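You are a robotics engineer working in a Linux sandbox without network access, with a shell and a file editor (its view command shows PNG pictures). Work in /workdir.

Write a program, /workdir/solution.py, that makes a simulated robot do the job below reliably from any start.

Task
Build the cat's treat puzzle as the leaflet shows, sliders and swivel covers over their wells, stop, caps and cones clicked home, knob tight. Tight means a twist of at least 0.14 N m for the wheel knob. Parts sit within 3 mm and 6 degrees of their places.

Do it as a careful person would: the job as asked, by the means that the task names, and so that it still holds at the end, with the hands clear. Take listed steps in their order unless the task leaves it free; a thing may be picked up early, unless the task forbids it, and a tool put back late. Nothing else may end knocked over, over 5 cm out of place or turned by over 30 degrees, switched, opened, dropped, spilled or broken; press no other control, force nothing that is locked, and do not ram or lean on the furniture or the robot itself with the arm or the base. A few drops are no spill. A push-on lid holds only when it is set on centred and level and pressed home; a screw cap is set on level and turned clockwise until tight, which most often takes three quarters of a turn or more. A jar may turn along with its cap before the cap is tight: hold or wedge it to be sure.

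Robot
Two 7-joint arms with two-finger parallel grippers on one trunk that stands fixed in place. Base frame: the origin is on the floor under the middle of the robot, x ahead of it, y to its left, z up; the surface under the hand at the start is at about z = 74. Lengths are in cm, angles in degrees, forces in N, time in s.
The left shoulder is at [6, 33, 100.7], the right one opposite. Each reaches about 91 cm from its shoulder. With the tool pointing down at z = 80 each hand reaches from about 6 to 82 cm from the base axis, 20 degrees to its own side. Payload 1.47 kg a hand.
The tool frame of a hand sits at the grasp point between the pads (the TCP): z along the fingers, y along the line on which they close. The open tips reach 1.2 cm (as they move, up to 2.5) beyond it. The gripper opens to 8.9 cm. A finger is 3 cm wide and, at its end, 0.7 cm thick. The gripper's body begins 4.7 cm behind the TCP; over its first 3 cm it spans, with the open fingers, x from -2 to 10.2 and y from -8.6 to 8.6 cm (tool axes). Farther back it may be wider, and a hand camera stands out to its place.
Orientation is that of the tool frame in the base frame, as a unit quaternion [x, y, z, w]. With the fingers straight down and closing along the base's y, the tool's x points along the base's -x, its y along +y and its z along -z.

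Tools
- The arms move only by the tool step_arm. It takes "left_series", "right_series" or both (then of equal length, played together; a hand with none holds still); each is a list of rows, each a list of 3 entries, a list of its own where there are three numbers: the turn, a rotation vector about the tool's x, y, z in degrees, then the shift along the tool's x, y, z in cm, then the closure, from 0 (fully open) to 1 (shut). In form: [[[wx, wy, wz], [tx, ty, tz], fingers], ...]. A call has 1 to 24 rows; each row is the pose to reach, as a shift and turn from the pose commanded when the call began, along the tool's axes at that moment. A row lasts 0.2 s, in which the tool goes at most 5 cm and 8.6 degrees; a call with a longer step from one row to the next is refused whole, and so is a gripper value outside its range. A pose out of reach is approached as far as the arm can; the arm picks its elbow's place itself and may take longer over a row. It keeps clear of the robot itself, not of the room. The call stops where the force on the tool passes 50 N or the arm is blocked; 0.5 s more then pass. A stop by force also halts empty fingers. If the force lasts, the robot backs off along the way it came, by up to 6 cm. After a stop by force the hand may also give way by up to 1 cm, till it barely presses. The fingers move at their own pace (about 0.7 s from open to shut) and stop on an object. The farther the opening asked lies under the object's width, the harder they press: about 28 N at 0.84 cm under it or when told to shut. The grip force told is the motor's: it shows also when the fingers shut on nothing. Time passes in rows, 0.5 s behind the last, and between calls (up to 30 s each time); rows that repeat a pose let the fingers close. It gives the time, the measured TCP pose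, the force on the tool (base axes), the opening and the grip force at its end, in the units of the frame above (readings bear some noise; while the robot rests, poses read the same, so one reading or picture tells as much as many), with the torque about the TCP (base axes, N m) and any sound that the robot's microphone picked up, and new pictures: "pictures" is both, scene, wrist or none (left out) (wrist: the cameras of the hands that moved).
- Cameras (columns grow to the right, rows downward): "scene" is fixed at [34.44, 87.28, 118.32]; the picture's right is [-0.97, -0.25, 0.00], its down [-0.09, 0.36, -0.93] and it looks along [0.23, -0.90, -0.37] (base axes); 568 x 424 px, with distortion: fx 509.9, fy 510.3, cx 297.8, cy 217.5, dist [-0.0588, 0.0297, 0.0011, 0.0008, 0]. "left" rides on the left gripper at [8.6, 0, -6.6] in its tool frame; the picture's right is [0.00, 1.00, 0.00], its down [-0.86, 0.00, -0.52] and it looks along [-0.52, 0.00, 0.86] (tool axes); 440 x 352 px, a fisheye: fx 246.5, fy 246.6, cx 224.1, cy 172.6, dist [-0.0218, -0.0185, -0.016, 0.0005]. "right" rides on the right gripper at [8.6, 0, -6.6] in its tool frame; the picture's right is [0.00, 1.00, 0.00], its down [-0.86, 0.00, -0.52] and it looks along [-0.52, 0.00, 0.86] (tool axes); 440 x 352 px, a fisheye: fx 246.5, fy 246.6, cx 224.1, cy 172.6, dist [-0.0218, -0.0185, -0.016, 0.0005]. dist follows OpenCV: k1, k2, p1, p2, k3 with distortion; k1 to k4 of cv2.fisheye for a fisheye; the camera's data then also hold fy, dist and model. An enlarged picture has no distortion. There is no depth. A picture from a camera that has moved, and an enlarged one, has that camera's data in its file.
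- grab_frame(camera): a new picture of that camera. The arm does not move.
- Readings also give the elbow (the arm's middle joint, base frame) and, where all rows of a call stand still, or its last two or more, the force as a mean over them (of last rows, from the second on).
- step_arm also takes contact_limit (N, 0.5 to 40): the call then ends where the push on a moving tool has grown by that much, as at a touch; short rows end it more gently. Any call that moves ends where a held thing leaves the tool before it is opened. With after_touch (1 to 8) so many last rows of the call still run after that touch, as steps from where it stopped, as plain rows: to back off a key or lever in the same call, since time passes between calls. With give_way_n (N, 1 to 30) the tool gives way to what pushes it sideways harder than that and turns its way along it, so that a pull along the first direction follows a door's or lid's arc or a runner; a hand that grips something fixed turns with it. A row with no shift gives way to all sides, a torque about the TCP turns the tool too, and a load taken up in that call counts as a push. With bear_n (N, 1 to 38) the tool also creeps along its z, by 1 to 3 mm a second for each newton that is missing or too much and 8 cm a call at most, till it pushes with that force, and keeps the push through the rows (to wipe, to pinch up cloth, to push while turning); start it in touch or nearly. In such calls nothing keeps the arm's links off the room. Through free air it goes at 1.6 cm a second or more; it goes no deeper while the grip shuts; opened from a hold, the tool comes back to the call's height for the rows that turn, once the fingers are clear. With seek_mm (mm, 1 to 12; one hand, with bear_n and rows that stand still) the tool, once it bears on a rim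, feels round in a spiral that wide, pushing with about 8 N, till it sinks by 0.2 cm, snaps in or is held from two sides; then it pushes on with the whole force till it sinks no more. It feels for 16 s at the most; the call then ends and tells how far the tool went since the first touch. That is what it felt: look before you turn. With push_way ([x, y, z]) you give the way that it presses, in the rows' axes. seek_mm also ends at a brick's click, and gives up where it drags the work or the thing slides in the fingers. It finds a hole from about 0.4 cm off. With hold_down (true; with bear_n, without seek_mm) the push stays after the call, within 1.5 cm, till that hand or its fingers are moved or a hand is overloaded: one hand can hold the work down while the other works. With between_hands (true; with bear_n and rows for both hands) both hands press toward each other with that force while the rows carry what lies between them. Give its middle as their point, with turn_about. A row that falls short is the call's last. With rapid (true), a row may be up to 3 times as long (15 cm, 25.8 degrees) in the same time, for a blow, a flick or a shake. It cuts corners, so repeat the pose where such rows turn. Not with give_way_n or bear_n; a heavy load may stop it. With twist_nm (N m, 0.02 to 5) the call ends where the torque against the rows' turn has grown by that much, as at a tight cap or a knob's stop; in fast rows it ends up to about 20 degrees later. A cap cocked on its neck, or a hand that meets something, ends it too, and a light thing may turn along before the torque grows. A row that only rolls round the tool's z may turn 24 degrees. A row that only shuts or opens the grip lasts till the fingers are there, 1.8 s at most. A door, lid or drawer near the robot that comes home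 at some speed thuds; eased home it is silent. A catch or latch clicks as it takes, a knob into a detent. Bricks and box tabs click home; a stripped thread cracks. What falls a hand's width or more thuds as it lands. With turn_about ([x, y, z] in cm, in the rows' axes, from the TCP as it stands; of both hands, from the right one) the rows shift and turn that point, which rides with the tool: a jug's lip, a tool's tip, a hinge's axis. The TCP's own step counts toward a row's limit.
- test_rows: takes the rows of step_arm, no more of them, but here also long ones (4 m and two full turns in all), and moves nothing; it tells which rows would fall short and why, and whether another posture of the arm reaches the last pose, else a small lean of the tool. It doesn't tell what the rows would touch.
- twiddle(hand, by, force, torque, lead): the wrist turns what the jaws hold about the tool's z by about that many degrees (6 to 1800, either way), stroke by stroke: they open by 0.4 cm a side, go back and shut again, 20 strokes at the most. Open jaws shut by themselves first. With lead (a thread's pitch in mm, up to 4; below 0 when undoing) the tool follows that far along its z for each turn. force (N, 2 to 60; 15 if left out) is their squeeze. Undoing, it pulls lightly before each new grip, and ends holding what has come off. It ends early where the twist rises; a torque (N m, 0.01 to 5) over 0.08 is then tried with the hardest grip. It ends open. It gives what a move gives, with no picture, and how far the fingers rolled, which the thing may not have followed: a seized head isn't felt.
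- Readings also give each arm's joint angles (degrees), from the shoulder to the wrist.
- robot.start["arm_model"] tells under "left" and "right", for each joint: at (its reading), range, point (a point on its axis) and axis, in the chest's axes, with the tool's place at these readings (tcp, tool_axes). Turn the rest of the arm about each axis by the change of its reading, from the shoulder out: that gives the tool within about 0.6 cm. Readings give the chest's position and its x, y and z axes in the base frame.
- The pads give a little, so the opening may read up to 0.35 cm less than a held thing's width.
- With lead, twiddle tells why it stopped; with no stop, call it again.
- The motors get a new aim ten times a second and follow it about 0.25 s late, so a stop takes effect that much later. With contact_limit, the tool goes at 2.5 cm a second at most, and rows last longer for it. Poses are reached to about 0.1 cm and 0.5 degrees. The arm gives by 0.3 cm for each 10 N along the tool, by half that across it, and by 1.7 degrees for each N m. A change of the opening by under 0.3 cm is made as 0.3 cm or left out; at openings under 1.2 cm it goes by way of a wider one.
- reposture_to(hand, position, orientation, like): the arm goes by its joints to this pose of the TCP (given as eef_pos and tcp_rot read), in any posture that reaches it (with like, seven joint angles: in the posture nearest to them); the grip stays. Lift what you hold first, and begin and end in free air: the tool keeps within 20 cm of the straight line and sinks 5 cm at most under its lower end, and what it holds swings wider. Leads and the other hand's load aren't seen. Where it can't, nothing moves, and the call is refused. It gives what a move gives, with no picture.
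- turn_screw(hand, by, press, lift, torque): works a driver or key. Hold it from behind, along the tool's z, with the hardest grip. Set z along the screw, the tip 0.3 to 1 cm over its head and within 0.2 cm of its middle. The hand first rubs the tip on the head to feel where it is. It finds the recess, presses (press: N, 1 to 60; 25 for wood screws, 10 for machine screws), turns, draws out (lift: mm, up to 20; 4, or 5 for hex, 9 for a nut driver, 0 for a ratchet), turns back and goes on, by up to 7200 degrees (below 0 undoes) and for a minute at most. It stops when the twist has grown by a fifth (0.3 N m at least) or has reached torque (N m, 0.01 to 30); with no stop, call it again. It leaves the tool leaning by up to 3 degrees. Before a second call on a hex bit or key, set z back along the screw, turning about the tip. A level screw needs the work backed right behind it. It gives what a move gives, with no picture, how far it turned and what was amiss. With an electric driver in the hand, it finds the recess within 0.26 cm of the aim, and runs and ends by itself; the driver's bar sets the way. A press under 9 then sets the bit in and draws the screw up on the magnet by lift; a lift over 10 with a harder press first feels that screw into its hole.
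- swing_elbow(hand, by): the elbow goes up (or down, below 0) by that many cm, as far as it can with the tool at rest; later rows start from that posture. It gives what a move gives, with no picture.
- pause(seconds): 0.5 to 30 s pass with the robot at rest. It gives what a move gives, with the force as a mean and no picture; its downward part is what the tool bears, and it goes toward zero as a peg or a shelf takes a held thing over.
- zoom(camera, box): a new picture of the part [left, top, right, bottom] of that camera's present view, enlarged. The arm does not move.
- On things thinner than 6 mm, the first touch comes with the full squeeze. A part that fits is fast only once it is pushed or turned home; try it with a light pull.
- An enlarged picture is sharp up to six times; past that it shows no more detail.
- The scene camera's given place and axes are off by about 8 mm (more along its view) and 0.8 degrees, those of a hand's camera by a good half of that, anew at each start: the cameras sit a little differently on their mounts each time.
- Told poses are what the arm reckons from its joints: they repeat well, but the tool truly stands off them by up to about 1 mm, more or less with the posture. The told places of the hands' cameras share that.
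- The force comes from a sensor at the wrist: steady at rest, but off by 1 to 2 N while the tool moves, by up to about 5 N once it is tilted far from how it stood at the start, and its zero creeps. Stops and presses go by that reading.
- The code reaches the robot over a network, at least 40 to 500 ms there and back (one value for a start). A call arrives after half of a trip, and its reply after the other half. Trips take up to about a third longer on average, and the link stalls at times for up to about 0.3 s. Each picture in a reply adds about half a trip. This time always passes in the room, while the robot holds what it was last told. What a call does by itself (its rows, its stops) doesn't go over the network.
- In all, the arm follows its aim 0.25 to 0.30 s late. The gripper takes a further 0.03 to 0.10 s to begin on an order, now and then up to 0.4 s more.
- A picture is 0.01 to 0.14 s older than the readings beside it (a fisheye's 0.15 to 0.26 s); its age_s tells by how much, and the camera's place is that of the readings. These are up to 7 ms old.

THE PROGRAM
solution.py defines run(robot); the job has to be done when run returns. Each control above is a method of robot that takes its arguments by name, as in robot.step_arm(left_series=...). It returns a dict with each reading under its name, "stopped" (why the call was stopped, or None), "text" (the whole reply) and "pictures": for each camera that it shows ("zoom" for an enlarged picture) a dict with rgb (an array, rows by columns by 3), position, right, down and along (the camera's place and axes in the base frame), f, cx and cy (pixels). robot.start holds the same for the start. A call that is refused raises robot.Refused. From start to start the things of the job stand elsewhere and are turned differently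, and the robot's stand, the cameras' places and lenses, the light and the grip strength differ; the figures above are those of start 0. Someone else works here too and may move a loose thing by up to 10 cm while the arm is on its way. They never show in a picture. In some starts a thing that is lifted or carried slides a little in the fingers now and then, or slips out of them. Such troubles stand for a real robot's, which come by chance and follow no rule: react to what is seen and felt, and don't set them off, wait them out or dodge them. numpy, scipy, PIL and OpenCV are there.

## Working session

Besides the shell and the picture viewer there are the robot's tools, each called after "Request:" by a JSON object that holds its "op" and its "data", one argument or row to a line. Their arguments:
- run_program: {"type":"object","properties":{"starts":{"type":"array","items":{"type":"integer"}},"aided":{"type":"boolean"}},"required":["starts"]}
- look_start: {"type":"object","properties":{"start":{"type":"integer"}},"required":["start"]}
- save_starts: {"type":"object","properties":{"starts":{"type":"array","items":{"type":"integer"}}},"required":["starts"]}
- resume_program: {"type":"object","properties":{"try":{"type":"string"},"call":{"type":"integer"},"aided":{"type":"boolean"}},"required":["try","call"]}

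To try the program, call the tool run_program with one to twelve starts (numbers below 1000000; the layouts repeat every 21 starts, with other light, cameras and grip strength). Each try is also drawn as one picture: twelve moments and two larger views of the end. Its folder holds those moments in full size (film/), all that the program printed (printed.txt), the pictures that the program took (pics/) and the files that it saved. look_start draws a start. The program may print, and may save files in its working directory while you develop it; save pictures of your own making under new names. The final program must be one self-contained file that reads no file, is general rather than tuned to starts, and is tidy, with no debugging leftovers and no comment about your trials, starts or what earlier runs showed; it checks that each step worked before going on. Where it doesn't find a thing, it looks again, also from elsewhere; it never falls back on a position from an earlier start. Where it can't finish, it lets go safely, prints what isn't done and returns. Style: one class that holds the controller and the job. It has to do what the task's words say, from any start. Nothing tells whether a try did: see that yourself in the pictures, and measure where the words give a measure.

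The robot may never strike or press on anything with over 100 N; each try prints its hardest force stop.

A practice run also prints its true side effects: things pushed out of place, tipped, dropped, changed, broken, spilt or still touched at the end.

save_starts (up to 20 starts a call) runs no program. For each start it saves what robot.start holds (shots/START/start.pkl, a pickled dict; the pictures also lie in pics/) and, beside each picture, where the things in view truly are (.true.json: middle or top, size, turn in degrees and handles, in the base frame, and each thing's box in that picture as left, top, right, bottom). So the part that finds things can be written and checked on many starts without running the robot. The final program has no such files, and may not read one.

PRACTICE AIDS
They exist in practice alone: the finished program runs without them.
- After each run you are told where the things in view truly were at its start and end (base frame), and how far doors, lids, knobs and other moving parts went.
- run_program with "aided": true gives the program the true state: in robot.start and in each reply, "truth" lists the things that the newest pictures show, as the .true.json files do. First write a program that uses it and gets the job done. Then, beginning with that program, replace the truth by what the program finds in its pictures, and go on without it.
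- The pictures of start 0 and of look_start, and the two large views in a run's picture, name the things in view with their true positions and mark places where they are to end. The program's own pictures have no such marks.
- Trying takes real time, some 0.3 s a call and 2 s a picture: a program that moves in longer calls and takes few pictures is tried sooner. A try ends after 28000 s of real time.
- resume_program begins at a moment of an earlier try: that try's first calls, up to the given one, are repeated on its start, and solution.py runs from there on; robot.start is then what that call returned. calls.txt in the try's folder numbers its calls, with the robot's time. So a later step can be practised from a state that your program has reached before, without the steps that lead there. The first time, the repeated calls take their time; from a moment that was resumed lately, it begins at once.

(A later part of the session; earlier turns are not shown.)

```bash
cd /workdir; sed -n 1,450p dev/job.py
```

```text
class PuzzleBuilder:
    """The controller and the job. A step that meets with trouble raises RuntimeError and is begun anew."""

    def __init__(self, robot):
        self.robot = robot
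        self.state = dict(robot.start)
        self.closure = {hand: 0.0 for hand in HANDS}
        self.shoulder = {hand: np.array(self.state["chest position"]) + robot.start["arm_model"][hand]["point"][1] for hand in HANDS}
        self.mount = {hand: np.eye(4) for hand in HANDS}
        self.lens = {hand: make_view(robot.start["pictures"][hand], self.tool(hand), FULL_GAP, np.eye(4)) for hand in HANDS}
        self.wood = {hand: table_colour([self.lens[hand]]) for hand in HANDS}
        self.table_z = TABLE_Z
        self.board = None  # its pose
        self.bare = None  # chart of the table top
        self.strangers = None  # chart of the heights of all that is not part of the kit
        self.loose = []  # parts with their poses in the base frame
        self.fitted = []  # parts with their poses on the board
        self.held = None  # the part in a hand, with its pose in the tool's frame
        self.missing = None  # a part that is not where it was last known to be
        self.ghosts = []  # supposed parts that a close look did not bear out
        self.aim = None  # the hand at work and the pose that it last made for
        self.bad_aims = []  # those of this step that led to trouble
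        self.clicked = False

    # ------------------------------------------------------------ moving

    def call(self, name, **arguments):
        reply = getattr(self.robot, name)(**arguments)
        self.state.update(reply)
        self.clicked |= any("snap" in line or "click" in line for line in reply["text"].splitlines() if "heard" in line)
        return reply

    def force(self, hand):
        return np.array(self.state[hand + "_contact_force"])

    def torque(self, hand, point):
        """The torque on the tool about a point (N m)."""
        return self.state[hand + "_torque"] + np.cross(self.tool(hand)[:3, 3] - point, self.force(hand)) / 100

    def tool(self, hand):
        return rigid(self.state[hand + "_eef_pos"], Rotation.from_quat(self.state[hand + "_tcp_rot"]).as_matrix())

    def gap(self, hand):
        return float(np.clip(self.state[hand + "_finger_gap"], 0, FULL_GAP))

    def nearest_hand(self, point):
        return min(HANDS, key=lambda hand: norm(point - self.shoulder[hand]))

    def bearing(self, hand, point):
        return azimuth(np.asarray(point)[:2] - self.shoulder[hand][:2])

    def between(self, hand, start, end, step=4.6, turn=8.0):
        """Evenly spaced poses up to `end`, turning the way round that keeps the wrist off its limit."""
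        bearings = [self.bearing(hand, pose[:3, 3]) for pose in (start, end)]
        headings = [bearing + wrap(heading_of(pose) - bearing) for bearing, pose in zip(bearings, (start, end))]
        first, last = (Rotation.from_matrix(rot("z", -heading) @ pose[:3, :3]) for heading, pose in zip(headings, (start, end)))
        lean, swing, shift = (first.inv() * last).as_rotvec(), headings[1] - headings[0], end[:3, 3] - start[:3, 3]
        count = max(1, int(np.ceil(max(norm(shift) / step, np.hypot(swing, np.degrees(norm(lean))) / turn))))
        return [rigid(start[:3, 3] + shift * t, rot("z", headings[0] + swing * t) @ (first * Rotation.from_rotvec(lean * t)).as_matrix())
                for t in np.arange(1, count + 1) / count]

    def rows(self, hand, origin, poses):
        steps = [inv(origin) @ pose for pose in poses]
        return [[Rotation.from_matrix(step[:3, :3]).as_rotvec(degrees=True).tolist(), step[:3, 3].tolist(), self.closure[hand]] for step in steps]

    def play(self, hand, poses, **options):
        """Go through the poses, one a row, until they end or something stops the arm; give why it stopped, if it did."""
        origin = self.tool(hand)
        for first in range(0, len(poses), 24):
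            batch = poses[first:first + 24]
            stopped = self.call("step_arm", **{hand + "_series": self.rows(hand, origin, batch)}, **options)["stopped"]
            if stopped:
                return stopped
            origin = batch[-1]
        return None

    def move(self, hand, *targets, step=4.6, settle=1, **options):
        poses = [pose for start, end in zip((self.tool(hand), *targets), targets) for pose in self.between(hand, start, end, step)]
        return self.play(hand, poses + poses[-1:] * settle, **options)

    def shift(self, hand, way, **options):
        return self.move(hand, rigid(way) @ self.tool(hand), settle=0, **options)

    def swing(self, hand, point, degrees, way, **options):
        """Turn the tool about the upright line through a point while it shifts."""
        count = 1 + int(max(abs(degrees) / 7.5, norm(way) / 0.5))
        return self.play(hand, [rigid(way * t) @ swung(self.tool(hand), point, degrees * t) for t in np.arange(1, count + 1) / count], **options)

    def set_gap(self, hand, gap, rows=3):
        self.closure[hand] = float(np.clip(1 - gap / FULL_GAP, 0, 1))
        if rows:
            self.play(hand, [self.tool(hand)] * rows)

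    def over_everything(self, hand, room, waypoints):
        """The way along the waypoints, lifted just enough to keep the hand and what it holds clear, and its greatest lift."""
        gap = max(self.gap(hand), FULL_GAP * (1 - self.closure[hand]))
        poses = waypoints[:1] + [pose for ends in zip(waypoints, waypoints[1:]) for pose in self.between(hand, *ends, 1.5, 4)]
        lifts = np.array([-clearance(room, pose, gap, self.shoulder[hand]) for pose in poses]).clip(0)
        if self.held:
            points = np.array([apply(pose @ self.held.pose, self.held.kind.shape.points[::3]) for pose in poses])
            lifts = np.maximum(lifts, (look_up(room.near, points) - points[..., 2]).max(1))
        apart = np.abs(np.subtract.outer(*[np.arange(len(poses))] * 2))
        lifts = (lifts - 1.2 * (apart - 1).clip(0)).max(1)
        kept = sorted({*range(0, len(poses), 2), len(poses) - 1})
        return [raised(poses[i], lifts[i]) for i in kept if i or lifts[0] > 0], lifts.max()

    def cross_to(self, hand, target):
        """Go to a pose over everything that lies in the way, or round it if it is tall; tell whether the tool got there."""
        room, start = self.room(), self.tool(hand)
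        room.near = np.maximum(room.far + 0.9, self.table_z + 3.2)
        way, lift = self.over_everything(hand, room, [start, target])
        if lift > 8:
            inner = [rigid((self.shoulder[hand] - pose[:3, 3]) * [0.2, 0.2, 0]) @ pose for pose in (start, target)]
            detour, lower_lift = self.over_everything(hand, room, [start, *inner, target])
            way = detour if lower_lift < lift - 2 else way
        stopped = self.move(hand, *way, target)
        if stopped:
            raise RuntimeError(f"the {hand} arm was {stopped}")
        return norm(self.tool(hand)[:3, 3] - target[:3, 3]) < 0.5 and angle_between(self.tool(hand), target) < 2

    def travel(self, hand, target):
        """Go to a pose with the other arm parked; an arm that has wound itself up starts afresh from its own parking place."""
        self.aim = Record(hand=hand, tool=target)
        self.park(HANDS[hand == "left"])
        _, _, upper_roll, _, fore_roll, wrist_bend, _ = self.state[hand + "_joint angles"]
        if not self.held and (wrist_bend < 5 or abs(fore_roll) > 75 or abs(upper_roll) > 70):
            self.park(hand)
        if not self.cross_to(hand, target):
            self.park(hand)
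            if not self.cross_to(hand, target):
                raise RuntimeError(f"the {hand} arm does not get there")

    def park(self, hand):
        """Bring a hand high up to its own side, with the elbow up."""
        tool, spot = self.tool(hand), rigid((36, 40 * SIDE[hand], self.table_z + 34), hand_turn(0, 0))
        if norm(tool[:3, 3] - spot[:3, 3]) < 1:
            return
        if self.strangers is not None:
            inward = (self.shoulder[hand] - tool[:3, 3]) * [1, 1, 0]
            pull = inward * max(0, 1 - 60 / norm(inward))
            clear = raised(tool, max(0, self.table_z + 13 - tool[2, 3]))
            self.move(hand, clear, rigid(pull + UP * max(0, self.table_z + 24 - clear[2, 3])) @ clear, spot, settle=0)
        for out, up, heading in product((0, 10), (0, 8), (0, 60, -60)):
            with suppress(self.robot.Refused):
                self.call("reposture_to", hand=hand, position=(spot[:3, 3] + (out, 0, up)).tolist(),
                          orientation=Rotation.from_matrix(hand_turn(heading, 0)).as_quat().tolist(), like=[0, -10, 0, 125, 0, 60, 0])
                break
        if norm(self.tool(hand)[:3, 3] - spot[:3, 3]) > 1:
            self.move(hand, spot)

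    # ------------------------------------------------------------ looking

    def view(self, hand, picture):
        tool = self.tool(hand)
        view = make_view({**picture, "position": apply(tool, CAMERA)}, tool, self.gap(hand), self.mount[hand])
        view.table = self.wood[hand]
        return view

    def wide_view(self, hand):
        return self.view(hand, self.call("grab_frame", camera=hand)["pictures"][hand])

    def close_view(self, hand, point, radius):
        """An enlarged picture of the ball of that radius round the point."""
        lens, tool = self.lens[hand], self.tool(hand)
        lens = remounted(Record(**{**vars(lens), "tool": tool, "told": tool @ inv(lens.tool) @ lens.told}), self.mount[hand])
        half = np.clip(radius * pixels_per_cm(lens, point), 37, 170)
        middle = project(lens, point).clip(half, lens.size - 1 - half)
        corners = [int(c) for c in np.r_[middle - half, middle + half]]
        return self.view(hand, self.call("zoom", camera=hand, box=corners)["pictures"]["zoom"])

    def camera_pose(self, hand, point, twist, pitch):
        """The tool's pose that puts the camera at the point, or as near to it as the arm reaches."""
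        point = np.array(point, float)
        inward = (self.shoulder[hand] - point) * [1, 1, 0]
        turn = hand_turn(self.bearing(hand, point) + twist, pitch)
        poses = [rigid(point + inward * share - turn @ CAMERA, turn) for share in np.arange(0, 0.5, 0.02)]
        return next((pose for pose in poses if stretch_of(pose, self.shoulder[hand]) < 61), poses[-1])

    def overview(self):
        """Views of the whole table from both hands."""
        views = {}
        for hand in HANDS:
            self.park(HANDS[hand == "left"])
            self.set_gap(hand, 0, rows=0)
            views[hand] = []
            stations = [(47, 34, 8), (60, 46, 25), (78, 31, 31), (70, 3, 25) if hand == "left" else (48, 4, 8)]
            for x, y, pitch in stations:
                tool = self.tool(hand)
                target = self.camera_pose(hand, (x, y * SIDE[hand], self.table_z + 39), 0, pitch)
                self.move(hand, raised(tool, max(0, self.table_z + 24 - tool[2, 3])), target, settle=2)
                views[hand].append(self.wide_view(hand))
            self.wood[hand] = table_colour(views[hand])
            for view in views[hand]:
                view.table = self.wood[hand]
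        return views

    def touch_table(self, hand):
        """Feel the table's height with the shut finger tips, at a bare place."""
        free = cv2.erode(self.bare, disc(5)) > 0
        x, y = GRID[free][norm(GRID[free] - (48, 26 * SIDE[hand]), axis=1).argmin()]
        over = tip_pose((x, y, self.table_z + 2), self.bearing(hand, (x, y)), 0, 0)
        self.move(hand, raised(over, 14), over)
        if self.move(hand, raised(over, -4), step=0.25, settle=0, contact_limit=3):
            height = self.tool(hand)[2, 3] - tip_depth(0)
        else:
            height = self.table_z
        self.move(hand, raised(over, 16))
        return height

    def calibrate(self, hand, views):
        """Find how the hand's camera sits on its mount, from views of the board at several angles."""
        board_z = self.touch_table(hand) + BOARD_HEIGHT
        for _ in range(3):
            for twist, pitch in ((-75, 25), (-20, 5), (20, 15), (75, 25)):
                self.move(hand, self.camera_pose(hand, self.board[:3, 3] + UP * 26, twist, pitch), settle=2)
                views = views + [self.wide_view(hand)]
            mount, board, agreeing = solve_mount(views, self.board, board_z)
            if agreeing >= max(3, len(views) - 3):
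                self.mount[hand], self.board = mount, board
                return board_z - BOARD_HEIGHT
            self.board, views = find_board(views[-2:]), []
        raise RuntimeError(f"the {hand} camera does not show the board well enough")

    def survey(self, sought=None):
        """Look over the whole table: the board, the loose parts and what else stands there."""
        views = self.overview()
        every = views["left"] + views["right"]
        self.board = raised(find_board(every), self.table_z - TABLE_Z)
        if self.strangers is None:
            self.bare, _ = table_charts(every, self.table_z)
            heights = []
            for hand in HANDS[::-1]:
                self.park(HANDS[hand == "left"])
                heights.append(self.calibrate(hand, views[hand]))
            self.table_z = np.mean(heights)
            every = [remounted(view, self.mount[hand]) for hand in HANDS for view in views[hand]]
        self.take_stock(every, sought)

    def under_board(self):
        return np.uint8(paint(np.zeros(FINE_SIZE), BOARD, self.board)[::2, ::2] > 0)

    def take_stock(self, views, sought):
        """Chart the table anew; parts of the kind that is `sought` may have tumbled."""
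        self.board = fit(views, BOARD, self.board, (1, 1, 0.02, 0.01, 0.01, 2), COARSE, blockers=self.blockers()).pose
        bare, pale = table_charts(views, self.table_z)
        self.bare = filled(bare | cv2.dilate(self.under_board(), disc(1.5)))
        found = spots(views, KINDS.values(), self.table_z)
        free = self.bare & (1 - self.under_board())
        self.loose = []
        self.add_parts([part for name, points in found.items()
                        for part in self.sight(views, KINDS[name], points[look_up(free, points) > 0], tumbled=False)])
        if sought:
            self.seek(views, sought, self.bare)
        known = paint(np.zeros(FINE_SIZE), BOARD, self.board)
        for part in self.loose:
            paint(known, part.kind.shape, part.pose)
        self.strangers = self.table_z + stranger_heights(bare, pale, cv2.dilate(np.uint8(known[::2, ::2] > 0), disc(2)))

    def make_out(self, view, kind, point, tumbled, reach=1.5):
        """The pose of a loose part that shows near a point; one that has `tumbled` may lie any way, also on the board."""
        blockers = [(BOARD, self.board), *self.blockers()]
        best = examine(view, kind, point, self.table_z, kind.rests if tumbled else kind.usual, reach, blockers)
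        by_board = (np.abs(apply(inv(self.board), point)[:2]) < np.add(BOARD_HALF, 2 + reach)).all()
        tries = [(self.board[2, 3], True), (self.board[2, 3] + 0.4, False)] * bool(by_board) + [(self.table_z + 0.4, False)]
        for ground, level in tries if tumbled else []:
            if best.score < 0.8:
                other = examine(view, kind, point, ground, kind.rests + kind.leans * (not level), reach, blockers, level)
                best = other if other.score > best.score + 0.06 * (not level) else best
        return Record(kind=kind, pose=best.pose, score=best.score)

    def sight(self, views, kind, points, tumbled, reach=1.5):
        """What the two nearest views show of a part of this kind at each of the first few points."""
        parts = []
        for point in points[:kind.count + 3]:
            near = sorted((view for view in views if not blocked(view, point[None], grow=0.3)[0]), key=lambda view: norm(view.camera[:3, 3] - point))
            parts += [self.make_out(view, kind, point, tumbled, reach) for view in near[:2]]
        return parts

    def known_parts(self):
        return self.loose + [Record(kind=part.kind, pose=self.board @ part.pose) for part in self.fitted]

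    def add_parts(self, parts, enough=0.5):
        """Take the likeliest of the parts seen for real ones, as long as the kit has more of their kind."""
        for part in sorted(parts, key=lambda part: -part.score):
            known = self.known_parts()
            rivals = [other for other in known if other.kind.colour == part.kind.colour or other.pose[2, 3] < self.board[2, 3] - 0.3]
            rivals += [ghost for ghost in self.ghosts if ghost.kind is part.kind]
            is_new = all(norm(middle_of(part) - middle_of(other)) > 1.7 for other in rivals)
            if part.score > enough and is_new and sum(other.kind is part.kind for other in known) < part.kind.count:
                self.loose.append(part)

    def is_short_of(self, kind):
        return sum(part.kind is kind for part in self.loose + self.fitted) < kind.count

    def seek(self, views, kind, where, near=None):
        """Find the parts of a kind that are not accounted for, however they lie; one may be `near` a point."""
        on_board = self.under_board()
        taken = [middle_of(part) for part in self.known_parts() if part.kind.colour == kind.colour]
        for ground, chart in ((self.table_z, where & (1 - on_board)), (self.board[2, 3], where & on_board)):
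            points = [point for point in spots(views, [kind], ground)[kind.name]
                      if look_up(chart, point) and all(norm((point - other)[:2]) > 1.3 for other in taken)]
            if self.is_short_of(kind):
                self.add_parts(self.sight(views, kind, points, tumbled=True), enough=0.66)
        if near is not None and self.is_short_of(kind):
            self.add_parts(self.sight(views, kind, [np.r_[near[:2], self.board[2, 3] + 1]], tumbled=True, reach=5), enough=0.6)

    def look_down(self, points, twists):
        """Wide views from high over the points."""
        hand, views = self.nearest_hand(points[0]), []
        self.set_gap(hand, 0, rows=0)
        for point, twist in zip(points, twists):
            pose = self.camera_pose(hand, (np.clip(point[0], 42, 72), point[1], self.table_z + 27), twist, 20)
            self.travel(hand, raised(pose, max(0, 2 - clearance(self.room(), pose, 0, self.shoulder[hand]))))
            views.append(self.wide_view(hand))
        return views

    def look_round(self, kind, point):
        """Look for a missing part near a point, from two sides, and chart the table round it anew if it is there."""
        views, count = self.look_down([point, point], (-40, 40)), len(self.loose)
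        bare, _ = table_charts(views, self.table_z, dimmest=-1.5)
        self.seek(views, kind, (self.bare | filled(bare)) & (norm(GRID - point[:2], axis=2) < 25), near=point)
        for part in self.loose[count:]:
            distance = norm(GRID - middle_of(part)[:2], axis=2)
            free = (distance < 8) & (bare > 0) | (distance < kind.shape.radius + 1.5)
            self.strangers[free.repeat(2, 0).repeat(2, 1)] = self.table_z

    def look_over_board(self):
        """Find the board anew from above, and give the views of its two halves."""
        views = self.look_down([apply(self.board, (x, 0, 0)) for x in (-7, 7)], (0, 0))
        results = [fit(views, BOARD, guess, (1, 1, 0.02, 0.01, 0.01, 3), COARSE) for guess in (self.board, raised(find_board(views), self.table_z - TABLE_Z))]
        best = max(results, key=lambda result: result.share * result.seen)
        if best.share > 0.35:
            self.board = best.pose
        else:
            self.survey()
        return views

    def blockers(self, hand=None, without=None):
        """The parts that may hide the board's edges."""
        parts = [(part.kind.shape, self.board @ part.pose) for part in self.fitted if part is not without]
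        return parts + ([(self.held.kind.shape, self.held_pose())] if self.held and hand else [])

    def see_board(self, hand, *views):
        """Place the board anew, as it may have been pushed a little; the first view is a wide one."""
        def from_guess(guess):
            self.board = flat(*guess[:2, 3], self.table_z + BOARD_HEIGHT, azimuth(guess[:3, 0]))
            return fit(views, BOARD, self.board, (0.5, 0.5, 0.08, 0.1, 0.1, 2), blockers=self.blockers(hand))

        before = self.board
        best = from_guess(before)
        if best.share < 0.6:
            guesses = [best_shift(views[0], BOARD, before, 2.5, self.blockers(hand))[1], find_board(views[:1])]
            guesses = [fit(views[:1], BOARD, guess, (1, 1, 0.02, 0.01, 0.01, 3), COARSE).pose for guess in guesses]
            best = max([best, *map(from_guess, guesses)], key=lambda result: result.share)
        if best.share < 0.42 or norm((best.pose - before)[:2, 3]) > 3:
            self.board = before
            raise RuntimeError("the board is not where it was")
        self.board = best.pose

    def see_held(self, below=0.0):
        """Measure how the held part really sits in the fingers, from a close view that also shows what lies below it."""
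        hand, shape, expected = self.held.hand, self.held.kind.shape, self.held_pose()
        view = self.close_view(hand, apply(expected, shape.centre) - UP * below / 2, shape.radius + 1.5)
        turns = [(0, 0, -6), (0, 0, 6), (0, -8, 0), (0, 8, 0)]
        best = refit(view, shape, expected, (0.3, 0.1, 0.2, 1, 3, 3), turns, view.tool[:3, :3], enough=0.8)
        if best.share < 0.35:
            raise RuntimeError(f"the {self.held.kind.name} does not sit in the fingers as it should")
        self.held.pose = inv(view.tool) @ best.pose
        return view

    # ------------------------------------------------------------ planning

    def room(self, without=None):
        heights = paint(self.strangers.copy(), BOARD, self.board)
        for shape, pose in self.blockers(without=without) + [(part.kind.shape, part.pose) for part in self.loose if part is not without]:
            paint(heights, shape, pose)
        return make_room(heights)

    def effort(self, hand, tools):
        """The arm's strain at tool poses, with a surcharge for a change of hands and near poses that led to trouble."""
        cost = strain(tools, self.shoulder[hand]) + 0.3 * bool(self.aim and self.aim.hand != hand)
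        for aim in self.bad_aims:
            apart = norm((tools - aim.tool)[..., :2, 3], axis=-1) ** 2 / 60 + ((tools - aim.tool)[..., :3, :3] ** 2).sum((-1, -2)) / 0.3
            cost = cost + 4 * np.exp(-apart) * (aim.hand == hand)
        return cost

    def transfer(self, kind, pose, ends, room):
        """The easiest way for one hand to take a part from its pose to one of the ends (each a list of poses), or None."""
        ways, ends = holds(kind, pose, ends[0][0]), np.array(ends)
        if not ways:
            return None
        tools = np.array([way.tool for way in ways])
        blind = {"slider": np.abs(tools[:, 0, 1]), "stop": np.abs(tools[:, 0, 1]), "cover": (1 - tools[:, 1, 0]) / 2}
        own = np.array([way.cost for way in ways]) + 0.8 * blind.get(kind.form, 0)
        costs = np.array([(self.effort(hand, pose @ tools) + own)[:, None] + 1.3 * self.effort(hand, ends @ tools[:, None, None]).max(2)
                          for hand in HANDS])
        can_take = {}
        for index in np.argsort(costs, axis=None)[:np.isfinite(costs).sum()]:
            side, number, end = np.unravel_index(index, costs.shape)
            way, shoulder = ways[number], self.shoulder[HANDS[side]]
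            if (side, number) not in can_take:
                can_take[side, number] = clearance(room, pose @ way.tool, way.width + APPROACH_GAP, shoulder) > 0
            passed = (raised(place, way.fall) @ way.tool for place in ends[end])
            if can_take[side, number] and all(clearance(room, tool, way.width + RELEASE_GAP, shoulder) > 0 for tool in passed):
                return Record(cost=costs[side, number, end], hand=HANDS[side], hold=way.tool, width=way.width,
                              start=pose, end=raised(ends[end][0], way.fall), final=False)
        return None

    def free_spots(self, room, *poses):
        """Bare places on the table, the handiest first for a part that comes from and goes to these poses."""
        free = (cv2.dilate(room.far, disc(3.5)) < self.table_z + 0.5) & (cv2.erode(self.bare, disc(5)) > 0)
        places = GRID[::10, ::10][free[::10, ::10]]
        cost = 0
        for pose in poses:
            efforts = []
            for shoulder in self.shoulder.values():
                out = norm(places - shoulder[:2], axis=1)
                efforts.append((out - 54).clip(0) / 2 + (42 - out).clip(0) / 2 + max(0, norm(pose[:2, 3] - shoulder[:2]) - 72))
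            cost = cost + np.min(efforts, axis=0) + norm(places - pose[:2, 3], axis=1) / 10
        return [flat(x, y, self.table_z) for x, y in places[np.argsort(cost)]]

    def goals(self, step):
        """The poses in which a part may go in, each with those that it then passes."""
        passed = {"slider": [flat(BAY_X, TRACK_Y, 0), step.pose], "knob": [step.pose @ flat(0, 0, 0, turn) for turn in (0, -22, 22)]}
        return [[self.board @ pose @ flat(0, 0, 0, turn) for pose in passed.get(step.kind.form, [step.pose])]
                for turn in np.arange(0, 360, step.kind.period or 15)]

    def route(self, part, step):
        """The next move for a part: to the board if a hand can, else to a place and pose from where it goes on."""
        kind, room, goals = part.kind, self.room(without=part), self.goals(step)
        plan = is_upright(part.pose) and self.transfer(kind, part.pose, goals, room)
        if plan:
            plan.final = True
            return plan

        def turned(spot, tilt):
            return [[spot @ flat(0, 0, 0, turn) @ resting(kind.shape, tilt)] for turn in range(0, 360, 15)]

        places, plans, head_down = self.free_spots(room, part.pose, goals[0][0]), [], tilt_of(part.pose) > 142
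        for spot in [] if head_down else places[:24]:
            first = self.transfer(kind, part.pose, turned(spot, 0), room)
            second = first and self.transfer(kind, first.end, goals, room)
            plans += [(first.cost + second.cost, first)] if second else []
            if len(plans) == 4:
                break
        starts = [part.pose @ flat(0, 0, 0, spin) for spin in range(0, 360 if head_down else 1, 30)]
        if kind.wall and not is_upright(part.pose) and min([cost for cost, _ in plans], default=np.inf) > 26:
            for spot in places[:3]:
```

```bash
cd /workdir; sed -n 451,900p dev/job.py
```

```text
                for ends in turned(spot, 90)[::2]:
                    second = self.transfer(kind, ends[0], turned(spot, 0), room)
                    firsts = [self.transfer(kind, start, [ends], room) for start in starts if second]
                    plans += [(first.cost + second.cost + 8, first) for first in firsts if first]
        if not plans:
            self.lose(part)
            raise RuntimeError(f"no hand can take the {kind.name} where it lies")
        return min(plans, key=lambda entry: entry[0])[1]

    # ------------------------------------------------------------ handling a part

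    def stand_back(self, hand, tool):
        """Go to where the camera has a free view of what lies between the fingers at that pose."""
        turns = [hand_turn(heading_of(tool), np.clip(pitch_of(tool), 0, 50))]
        turns += [hand_turn(self.bearing(hand, tool[:3, 3]), pitch) for pitch in range(0, 51, 10)]
        poses = [rigid(tool[:3, 3], turn) @ rigid((0, 0, -6.5)) for turn in turns]
        self.travel(hand, min(poses, key=lambda pose: max(62.5, stretch_of(pose, self.shoulder[hand]))))

    def inspect(self, hand, part):
        """Measure a loose part's pose from near, and which end of a drum is up."""
        kind, point = part.kind, middle_of(part)
        view = self.close_view(hand, point, kind.shape.radius + 1.2)
        seen = self.make_out(view, kind, point, tumbled=True)
        if seen.score < 0.62:
            self.ghosts.append(part)
            self.lose(part)
            raise RuntimeError(f"the {kind.name} is not where it was")
        if kind.hole and (shows_hole(view, kind, seen.pose) if is_upright(seen.pose) else seen.pose[:3, 2] @ part.pose[:3, 2] < 0):
            seen.pose = seen.pose @ rigid(UP * kind.height, rot("y", 180))
        part.pose, part.score = seen.pose, seen.score

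    def forget(self, part):
        self.loose, self.fitted = ([other for other in parts if other is not part] for parts in (self.loose, self.fitted))

    def lose(self, part):
        """Note that a part has to be looked for, round the place where it was."""
        on_board = any(other is part for other in self.fitted)
        self.missing = Record(kind=part.kind, pose=self.board @ part.pose if on_board else part.pose)
        self.forget(part)

    def grasp(self, part, plan):
        hand, tool = plan.hand, plan.start @ plan.hold
        self.set_gap(hand, plan.width + APPROACH_GAP, rows=0)
        self.travel(hand, raised(tool, 4))
        if self.move(hand, tool, contact_limit=6):
            raise RuntimeError(f"the fingers met something over the {part.kind.name}")
        self.set_gap(hand, 0, rows=4)
        if not -0.45 < self.gap(hand) - plan.width < 0.25:
            raise RuntimeError(f"the fingers did not close on the {part.kind.name}")
        self.forget(part)
        self.held = Record(kind=part.kind, hand=hand, width=plan.width, pose=inv(plan.hold), lay=plan.start, step=None, zero=None)
        self.clicked = False

    def pick(self, part, step):
        """Take a loose part in the hold that its next move needs, and give the plan for that move."""
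        plan = self.route(part, step)
        for _ in range(3):
            hand, tool = plan.hand, plan.start @ plan.hold
            self.set_gap(hand, plan.width + 2 * APPROACH_GAP, rows=0)
            self.stand_back(hand, tool)
            self.inspect(hand, part)
            plan = self.route(part, step)
            if plan.hand == hand and norm((plan.start @ plan.hold - tool)[:3, 3]) < 3.5:
                break
        self.grasp(part, plan)
        self.shift(plan.hand, UP * 1.5, step=0.8)
        self.check_hold()
        return plan

    def check_hold(self):
        if abs(self.gap(self.held.hand) - self.held.width) > 0.6:
            raise RuntimeError(f"the {self.held.kind.name} has slipped from the fingers")

    def held_pose(self):
        return self.tool(self.held.hand) @ self.held.pose

    def push(self):
        """The force on the held part."""
        return self.force(self.held.hand) - self.held.zero

    def release(self):
        """Open the fingers, note where the part is left, and rise clear."""
        held, pose, self.held = self.held, self.held_pose(), None
        if held.step:
            self.fitted.append(Record(kind=held.kind, pose=inv(self.board) @ pose, step=held.step, hand=held.hand,
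                                      hold=inv(held.pose), fast=self.clicked or not held.step.rests_at))
        else:
            self.loose.append(Record(kind=held.kind, pose=pose, score=1.0))
        self.set_gap(held.hand, held.width + RELEASE_GAP)
        self.shift(held.hand, UP * 4, step=1.5)

    def set_down(self, end, by_sight=True):
        """Put the held part on the table, to be taken anew."""
        hand = self.held.hand
        self.travel(hand, raised(end, 3.5) @ inv(self.held.pose))
        self.check_hold()
        if by_sight:
            self.see_held()
        self.move(hand, raised(end, 0.8) @ inv(self.held.pose), settle=0, contact_limit=5)
        self.move(hand, raised(end, -0.6) @ inv(self.held.pose), step=0.15, settle=0, contact_limit=3)
        self.check_hold()
        if (self.held_pose() - end)[2, 3] > 1.2:
            in_the_way = norm(GRID - end[:2, 3], axis=2).repeat(2, 0).repeat(2, 1) < 4
            self.strangers[in_the_way] = self.strangers[in_the_way].clip(self.table_z + 3, None)
            raise RuntimeError(f"something lies where the {self.held.kind.name} was to be put down")
        self.release()

    def put_aside(self):
        """Put the held part on a free place, the same way up as it lay before."""
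        hand, held, room = self.held.hand, self.held, self.room()
        self.shift(hand, UP * 4, step=1.0, contact_limit=15)
        rest = settled(held.kind, held.lay)
        ends = np.array([spot @ flat(0, 0, 0, turn) @ rest for spot in self.free_spots(room, self.tool(hand))[:40] for turn in range(0, 360, 30)])
        costs = self.effort(hand, ends @ inv(held.pose)) + np.arange(len(ends)) / 100
        for end in ends[np.argsort(costs)[:np.isfinite(costs).sum()]]:
            if clearance(room, raised(end, 1) @ inv(held.pose), held.width + RELEASE_GAP, self.shoulder[hand]) > 0:
                return self.set_down(end, by_sight=False)
        raise RuntimeError(f"there is no room to put the {held.kind.name} down")

    # ------------------------------------------------------------ fitting a part

    def align(self, place, height):
        """Look at the held part and the board, bring the one to that height over a pose on the other, and give by how much it was off."""
        hand, corners = self.held.hand, self.held.kind.shape.corners
        self.check_hold()
        close = self.see_held(height)
        self.see_board(hand, self.wide_view(hand), close)
        goal = self.board @ raised(place, height)
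        if clearance(self.room(), self.board @ place @ inv(self.held.pose), self.held.width + RELEASE_GAP, self.shoulder[hand]) < -0.25:
            raise RuntimeError(f"the fingers would be in the way of the {self.held.kind.name}")
        miss = norm((apply(goal, corners) - apply(self.held_pose(), corners))[:, :2], axis=1).max()
        if miss > 1.5:
            self.travel(hand, raised(goal, 1) @ inv(self.held.pose))
        elif self.move(hand, goal @ inv(self.held.pose), contact_limit=8):
            raise RuntimeError(f"something is in the way of the {self.held.kind.name}")
        return miss

    def lower(self, step, place):
        """Lower the held part onto a pose on the board, giving way sideways where it catches.

        Gives whether it went in, and how far beside its middle (along the board's y) it met the board.
        """
        hand = self.held.hand

        def left():
            return (inv(self.board) @ self.held_pose())[2, 3] - place[2, 3] - step.rests_at

        def roll():
            return self.torque(hand, self.held_pose()[:3, 3]) @ self.board[:3, 0]

        self.held.zero, unloaded = self.force(hand), roll()
        for _ in range(7):
            if self.push()[2] < 1.5:
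                self.shift(hand, -UP * (left() + 0.7), step=0.2, contact_limit=4)
                aim = self.tool(hand)[:3, 3]
            self.check_hold()
            if self.push()[2] > step.kind.bears or left() < 0.22 and step.kind.form != "knob":
                break
            way = self.push() * [0.02, 0.02, 0] - UP * 0.2
            self.shift(hand, way)
            aim = aim + way
        beside = 100 * (roll() - unloaded) / max(self.push()[2], 3)
        if norm(self.push()) > 2:
            self.shift(hand, self.tool(hand)[:3, 3] - aim)
        return left() < 0.22, beside

    def insert(self, step, place):
        """Put the held part in at a pose on the board; if it does not go in, try off the rail that it met, or close by."""
        hand, height = self.held.hand, step.entry - place[2, 3] + 0.5
        self.travel(hand, self.board @ raised(place, height + 1.1) @ inv(self.held.pose))
        self.align(place, height)
        offset = np.zeros(3)
        for next_offset in 0.12 * np.array([(0, 0, 0), (0, 1, 0), (0, -1, 0), (1, 0, 0), (-1, 0, 0), (0, 0, 0)]):
            aim = rigid(offset) @ place
            for _ in range(4):
                if self.align(aim, height) < 0.15:
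                    break
            went_in, beside = self.lower(step, aim)
            if went_in:
                self.held.step = step
                return
            on_rail = step.kind.form in ("slider", "stop") and abs(beside) > 1
            offset = np.array([next_offset[0], offset[1] - 0.09 * np.sign(beside), 0]) if on_rail else next_offset
            self.move(hand, self.board @ raised(rigid(offset) @ place, height) @ inv(self.held.pose), step=0.5)
        raise RuntimeError(f"the {step.kind.name} does not go in")

    def grip_anew(self):
        """Let the held part settle on the board, and take it again."""
        self.set_gap(self.held.hand, self.held.width + RELEASE_GAP, rows=2)
        self.held.zero = self.force(self.held.hand)
        self.set_gap(self.held.hand, 0)
        self.check_hold()

    def guide(self, step):
        """Move the held part along its track or about its pin to its place, flat on the board and giving way where it rubs."""
        hand, goal, slides = self.held.hand, self.board @ step.pose, step.kind.form == "slider"
        along, stuck = self.board[:3, 0] * slides, True
        for _ in range(10):
            if stuck:
                self.grip_anew()
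            self.shift(hand, (self.push() - along * (self.push() @ along)) * GIVE - UP * 0.04 * stuck)
            pose = self.held_pose()
            way = along * (along @ (goal - pose)[:3, 3])
            turn = 0 if slides else wrap(azimuth(goal[:3, 0]) - azimuth(pose[:3, 0]))
            share = 1 / max(1, norm(way) / 5.5, abs(turn) / 15)
            stuck = bool(self.swing(hand, apply(pose, step.kind.pivot), turn * share, way * share, contact_limit=4.5))
            if share == 1 and not stuck:
                return
        raise RuntimeError(f"the {step.kind.name} sticks")

    def press(self, part):
        """Press a part from above with the shut finger tips, ever harder and without a sideways push, until it clicks."""
        hand, tool = part.hand, self.board @ part.pose @ part.hold
        over = tip_pose(apply(self.board @ part.step.pose, UP * (part.kind.height + 1)), heading_of(tool), pitch_of(tool), 0, inset=0.1)
        if norm((self.tool(hand) - over)[:2, 3]) > 2:
            self.travel(hand, raised(over, 3))
        self.shift(hand, UP * max(0, over[2, 3] + 0.5 - self.tool(hand)[2, 3]))
        self.set_gap(hand, 0)
        self.move(hand, over)
        zero, sunk, self.clicked = self.force(hand), np.zeros(3), False
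        self.shift(hand, -UP * 1.5, step=0.15, contact_limit=4)
        for _ in range(12):
            push = self.force(hand) - zero
            if self.clicked or push[2] > 45.5:
                break
            way = np.r_[0.025 * push[:2], -min(0.5, (48 - push[2]) / 28)]
            sunk += way
            if self.shift(hand, way, step=0.2):
                sunk[:] = 0
                break
        self.move(hand, rigid(-sunk) @ self.tool(hand), rigid(2 * UP - sunk) @ self.tool(hand), step=0.7)
        part.fast = self.clicked
        if not part.fast:
            raise RuntimeError(f"the {part.kind.name} does not click home")

    def stroke_ends(self, axis):
        """How far the hand can turn the held knob either way."""
        hand, room, start, shoulder = self.held.hand, self.room(), self.tool(self.held.hand), self.shoulder[self.held.hand]

        def is_easy(pose):
            return strain(pose, shoulder) < 1.5 + 2 * strain(start, shoulder) and clearance(room, raised(pose, -0.9), 4, shoulder) > -0.3

        ends = []
        for way in (1, -1):
            poses = list(takewhile(is_easy, (swung(start, axis, way * angle) for angle in range(6, 73, 6))))
            reply = poses and self.call("test_rows", **{hand + "_series": self.rows(hand, start, poses)})
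            ends.append(6 * way * len(poses))
        return ends

    def screw(self):
        """Turn the held knob clockwise about its upright axis, stroke by stroke, until its twist shows that it is tight."""
        hand, centre = self.held.hand, self.held.pose[:3, 3] * [1, 0, 1]

        def axis():
            return apply(self.tool(hand), centre)

        first, last = self.stroke_ends(axis())
        self.held.zero, zero = self.force(hand), self.torque(hand, axis())[2]
        self.shift(hand, -UP * 0.12)
        angle, turned, twists = 0, 0, [0, 0]
        while turned < 9 * 360 and first > last:
            if angle <= last:
                self.set_gap(hand, self.held.width + 1, rows=2)
                self.swing(hand, axis(), first - angle, np.zeros(3))
                angle, self.held.zero, zero = first, self.force(hand), self.torque(hand, axis())[2]
                self.set_gap(hand, 0)
            turn = min(angle - last, 30 if twists[-1] < 0.07 else max(1.5, 100 * (TIGHT + 0.03 - twists[-1])))
            push = self.push() * [1, 1, 0]
            relief = push * GIVE * max(0, 1 - 2 / (norm(push) + 1e-9))
            self.swing(hand, axis(), -turn, relief - UP * turn * THREAD_PITCH / 360)
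            self.check_hold()
            angle, turned = angle - turn, turned + turn
            twists.append(self.torque(hand, axis())[2] - zero)
            if min(twists[-2:]) > TIGHT:
                self.clicked = True
                return
        raise RuntimeError("the knob does not get tight")

    def locate(self, view, part):
        """Measure a fitted part's pose on the board, and tell whether it shows there."""
        blockers = [(BOARD, self.board), *self.blockers(without=part)]
        height = part.step.pose[2, 3] + part.step.rests_at * (not part.fast)
        start = self.board @ flat(*part.pose[:2, 3], height, azimuth(part.pose[:3, 0]))
        sigma = (0.4, 0.4, 0.05 if part.fast else 0.3, 0.5, 0.5, 5)
        result = refit(view, part.kind.shape, start, sigma, [(0, 0, -8), (0, 0, 8)], blockers=blockers, enough=0.7)
        if result.share > 0.45:
            part.pose = inv(self.board) @ result.pose
        return result.share > 0.45

    def look_at(self, part):
        """Measure a fitted part from near; if it is not there, see whether it has moved along its track or about its pin."""
        hand, kind, goal = part.hand, part.kind, part.step.pose
        self.set_gap(hand, 7, rows=0)
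        self.stand_back(hand, self.board @ part.pose @ part.hold)
        close = self.close_view(hand, apply(self.board @ part.pose, kind.shape.centre), kind.shape.radius + 1.5)
        wide = self.wide_view(hand)
        self.see_board(hand, wide, close)
        if self.locate(close, part):
            return
        ways = {"slider": [flat(x, TRACK_Y, 0) for x in np.arange(-12, BAY_X + 0.5, 0.5)],
                "cover": [swung(goal, apply(goal, kind.pivot), turn) for turn in range(0, 360, 8)]}.get(kind.form, [goal])
        matches = [colour_match(wide, kind, self.board @ pose, self.blockers(without=part)) for pose in ways]
        if max(matches) > 0.5:
            part.pose = ways[np.argmax(matches)]
        else:
            self.lose(part)
        raise RuntimeError(f"the {kind.name} is not where it was left")

    def take_again(self, part):
        """Take hold of a fitted part so that it can be brought to its place or turned."""
        pose = self.board @ part.pose
        ways = min(self.goals(part.step), key=lambda ways: angle_between(ways[0], pose))
        plan = self.transfer(part.kind, pose, [ways[part.kind.form == "slider":]], self.room(without=part))
        if not plan:
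            raise RuntimeError(f"no hand can take the {part.kind.name} on the board")
        self.grasp(part, plan)
        self.held.step = part.step

    # ------------------------------------------------------------ the job

    def fetch(self, step):
        """Get a part for the step into a hand, upright and held so that it can go in, and give its pose on the board."""
        kind = step.kind
        for _ in range(8):
            if not any(part.kind is kind for part in self.loose):
                self.survey(sought=kind if self.strangers is not None else None)
            parts = [part for part in self.loose if part.kind is kind]
            if not parts:
                self.ghosts = []
                break
            plan = self.pick(max(parts, key=lambda part: part.score + is_upright(part.pose) + 2 * look_up(self.under_board(), middle_of(part))), step)
            if plan.final:
                return inv(self.board) @ plan.end
            self.set_down(plan.end)
        raise RuntimeError(f"no {kind.name} could be fetched")

    def fitted_part(self, step):
        return next((part for part in self.fitted if part.step is step), None)

    def finish_held(self, step):
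        if step.kind.form == "knob":
            self.screw()
        elif step.kind.form == "slider" or not is_in_place(step, inv(self.board) @ self.held_pose()) and step.kind.form == "cover":
            self.guide(step)
        self.release()

    def carry_out(self, step):
        """Fit a part and make it fast, then look at it and set it right until it sits as it should."""
        if not self.fitted_part(step):
            self.insert(step, self.fetch(step))
            self.finish_held(step)
            if not self.fitted_part(step).fast:
                self.press(self.fitted_part(step))
        for _ in range(4):
            part = self.fitted_part(step)
            self.look_at(part)
            placed = is_in_place(step, part.pose)
            if placed and part.fast:
                return
            if step.kind.form in ("slider", "cover") or placed and step.kind.form == "knob":
                self.take_again(part)
                self.finish_held(step)
            elif placed:
                self.press(part)
        if step.kind.form not in ("slider", "cover") and not (part.fast and step.rests_at):
            self.lose(part)
        raise RuntimeError(f"the {step.kind.name} is not in its place")

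    def let_go(self):
        """Get the hands empty and clear."""
        if self.held:
            self.call("pause", seconds=1)
            if self.held.step:
                self.release()
            elif self.gap(self.held.hand) > 0.3:
                self.put_aside()
            else:
                self.missing, self.held = Record(kind=self.held.kind, pose=self.held_pose()), None
        for hand in HANDS:
            if self.tool(hand)[2, 3] < self.table_z + 9:
                if self.closure[hand] == 1 and self.gap(hand) > 0.3:
                    self.set_gap(hand, self.gap(hand) + RELEASE_GAP)
                self.shift(hand, UP * 4, step=1.5)

    def recover(self, step, thorough):
        """After a trouble, let go and look again at whatever may have changed."""
        self.let_go()
        if self.strangers is None:
            return
        if self.aim and look_up(cv2.dilate(self.under_board(), disc(4)), self.aim.tool[:3, 3]) and not self.missing:
            self.look_over_board()
        if self.missing:
            self.look_round(self.missing.kind, middle_of(self.missing))
            thorough |= self.is_short_of(self.missing.kind)
            self.missing = None
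        if thorough:
            self.survey(sought=step.kind)

    def do(self, step):
        """Carry out one step of the leaflet, beginning anew after each trouble; tell whether it is done."""
        self.bad_aims = []
        for attempt in range(8):
            try:
                if attempt:
                    self.recover(step, thorough=attempt == 4)
                self.carry_out(step)
                return True
            except (RuntimeError, ValueError, self.robot.Refused) as trouble:
                print(f"Trouble with the {step.kind.name}: {trouble}.")
                self.bad_aims += [self.aim] if self.aim else []
        return False

    def review(self):
        """Look over the built puzzle from above, and give the steps whose parts do not show in their places."""
        views = self.look_over_board()
        self.see_board(None, *views)
        parts = map(self.fitted_part, STEPS)
        return [part.step for part in parts if not (self.locate(views[int(part.step.pose[0, 3] > 0)], part) and is_in_place(part.step, part.pose))]

    def build(self):
        for hand in HANDS:
            self.park(hand)
        undone = list(dropwhile(self.do, STEPS))
        if not undone:
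            doubtful = STEPS
            with suppress(RuntimeError, ValueError, self.robot.Refused):
                doubtful = self.review()
            undone = [step for step in doubtful if not self.do(step)]
        with suppress(RuntimeError, ValueError, self.robot.Refused):
            self.let_go()
        for hand in HANDS:
            self.park(hand)
        print("Not done: " + ", ".join(step.kind.name for step in undone) if undone else "The puzzle is built.")
```

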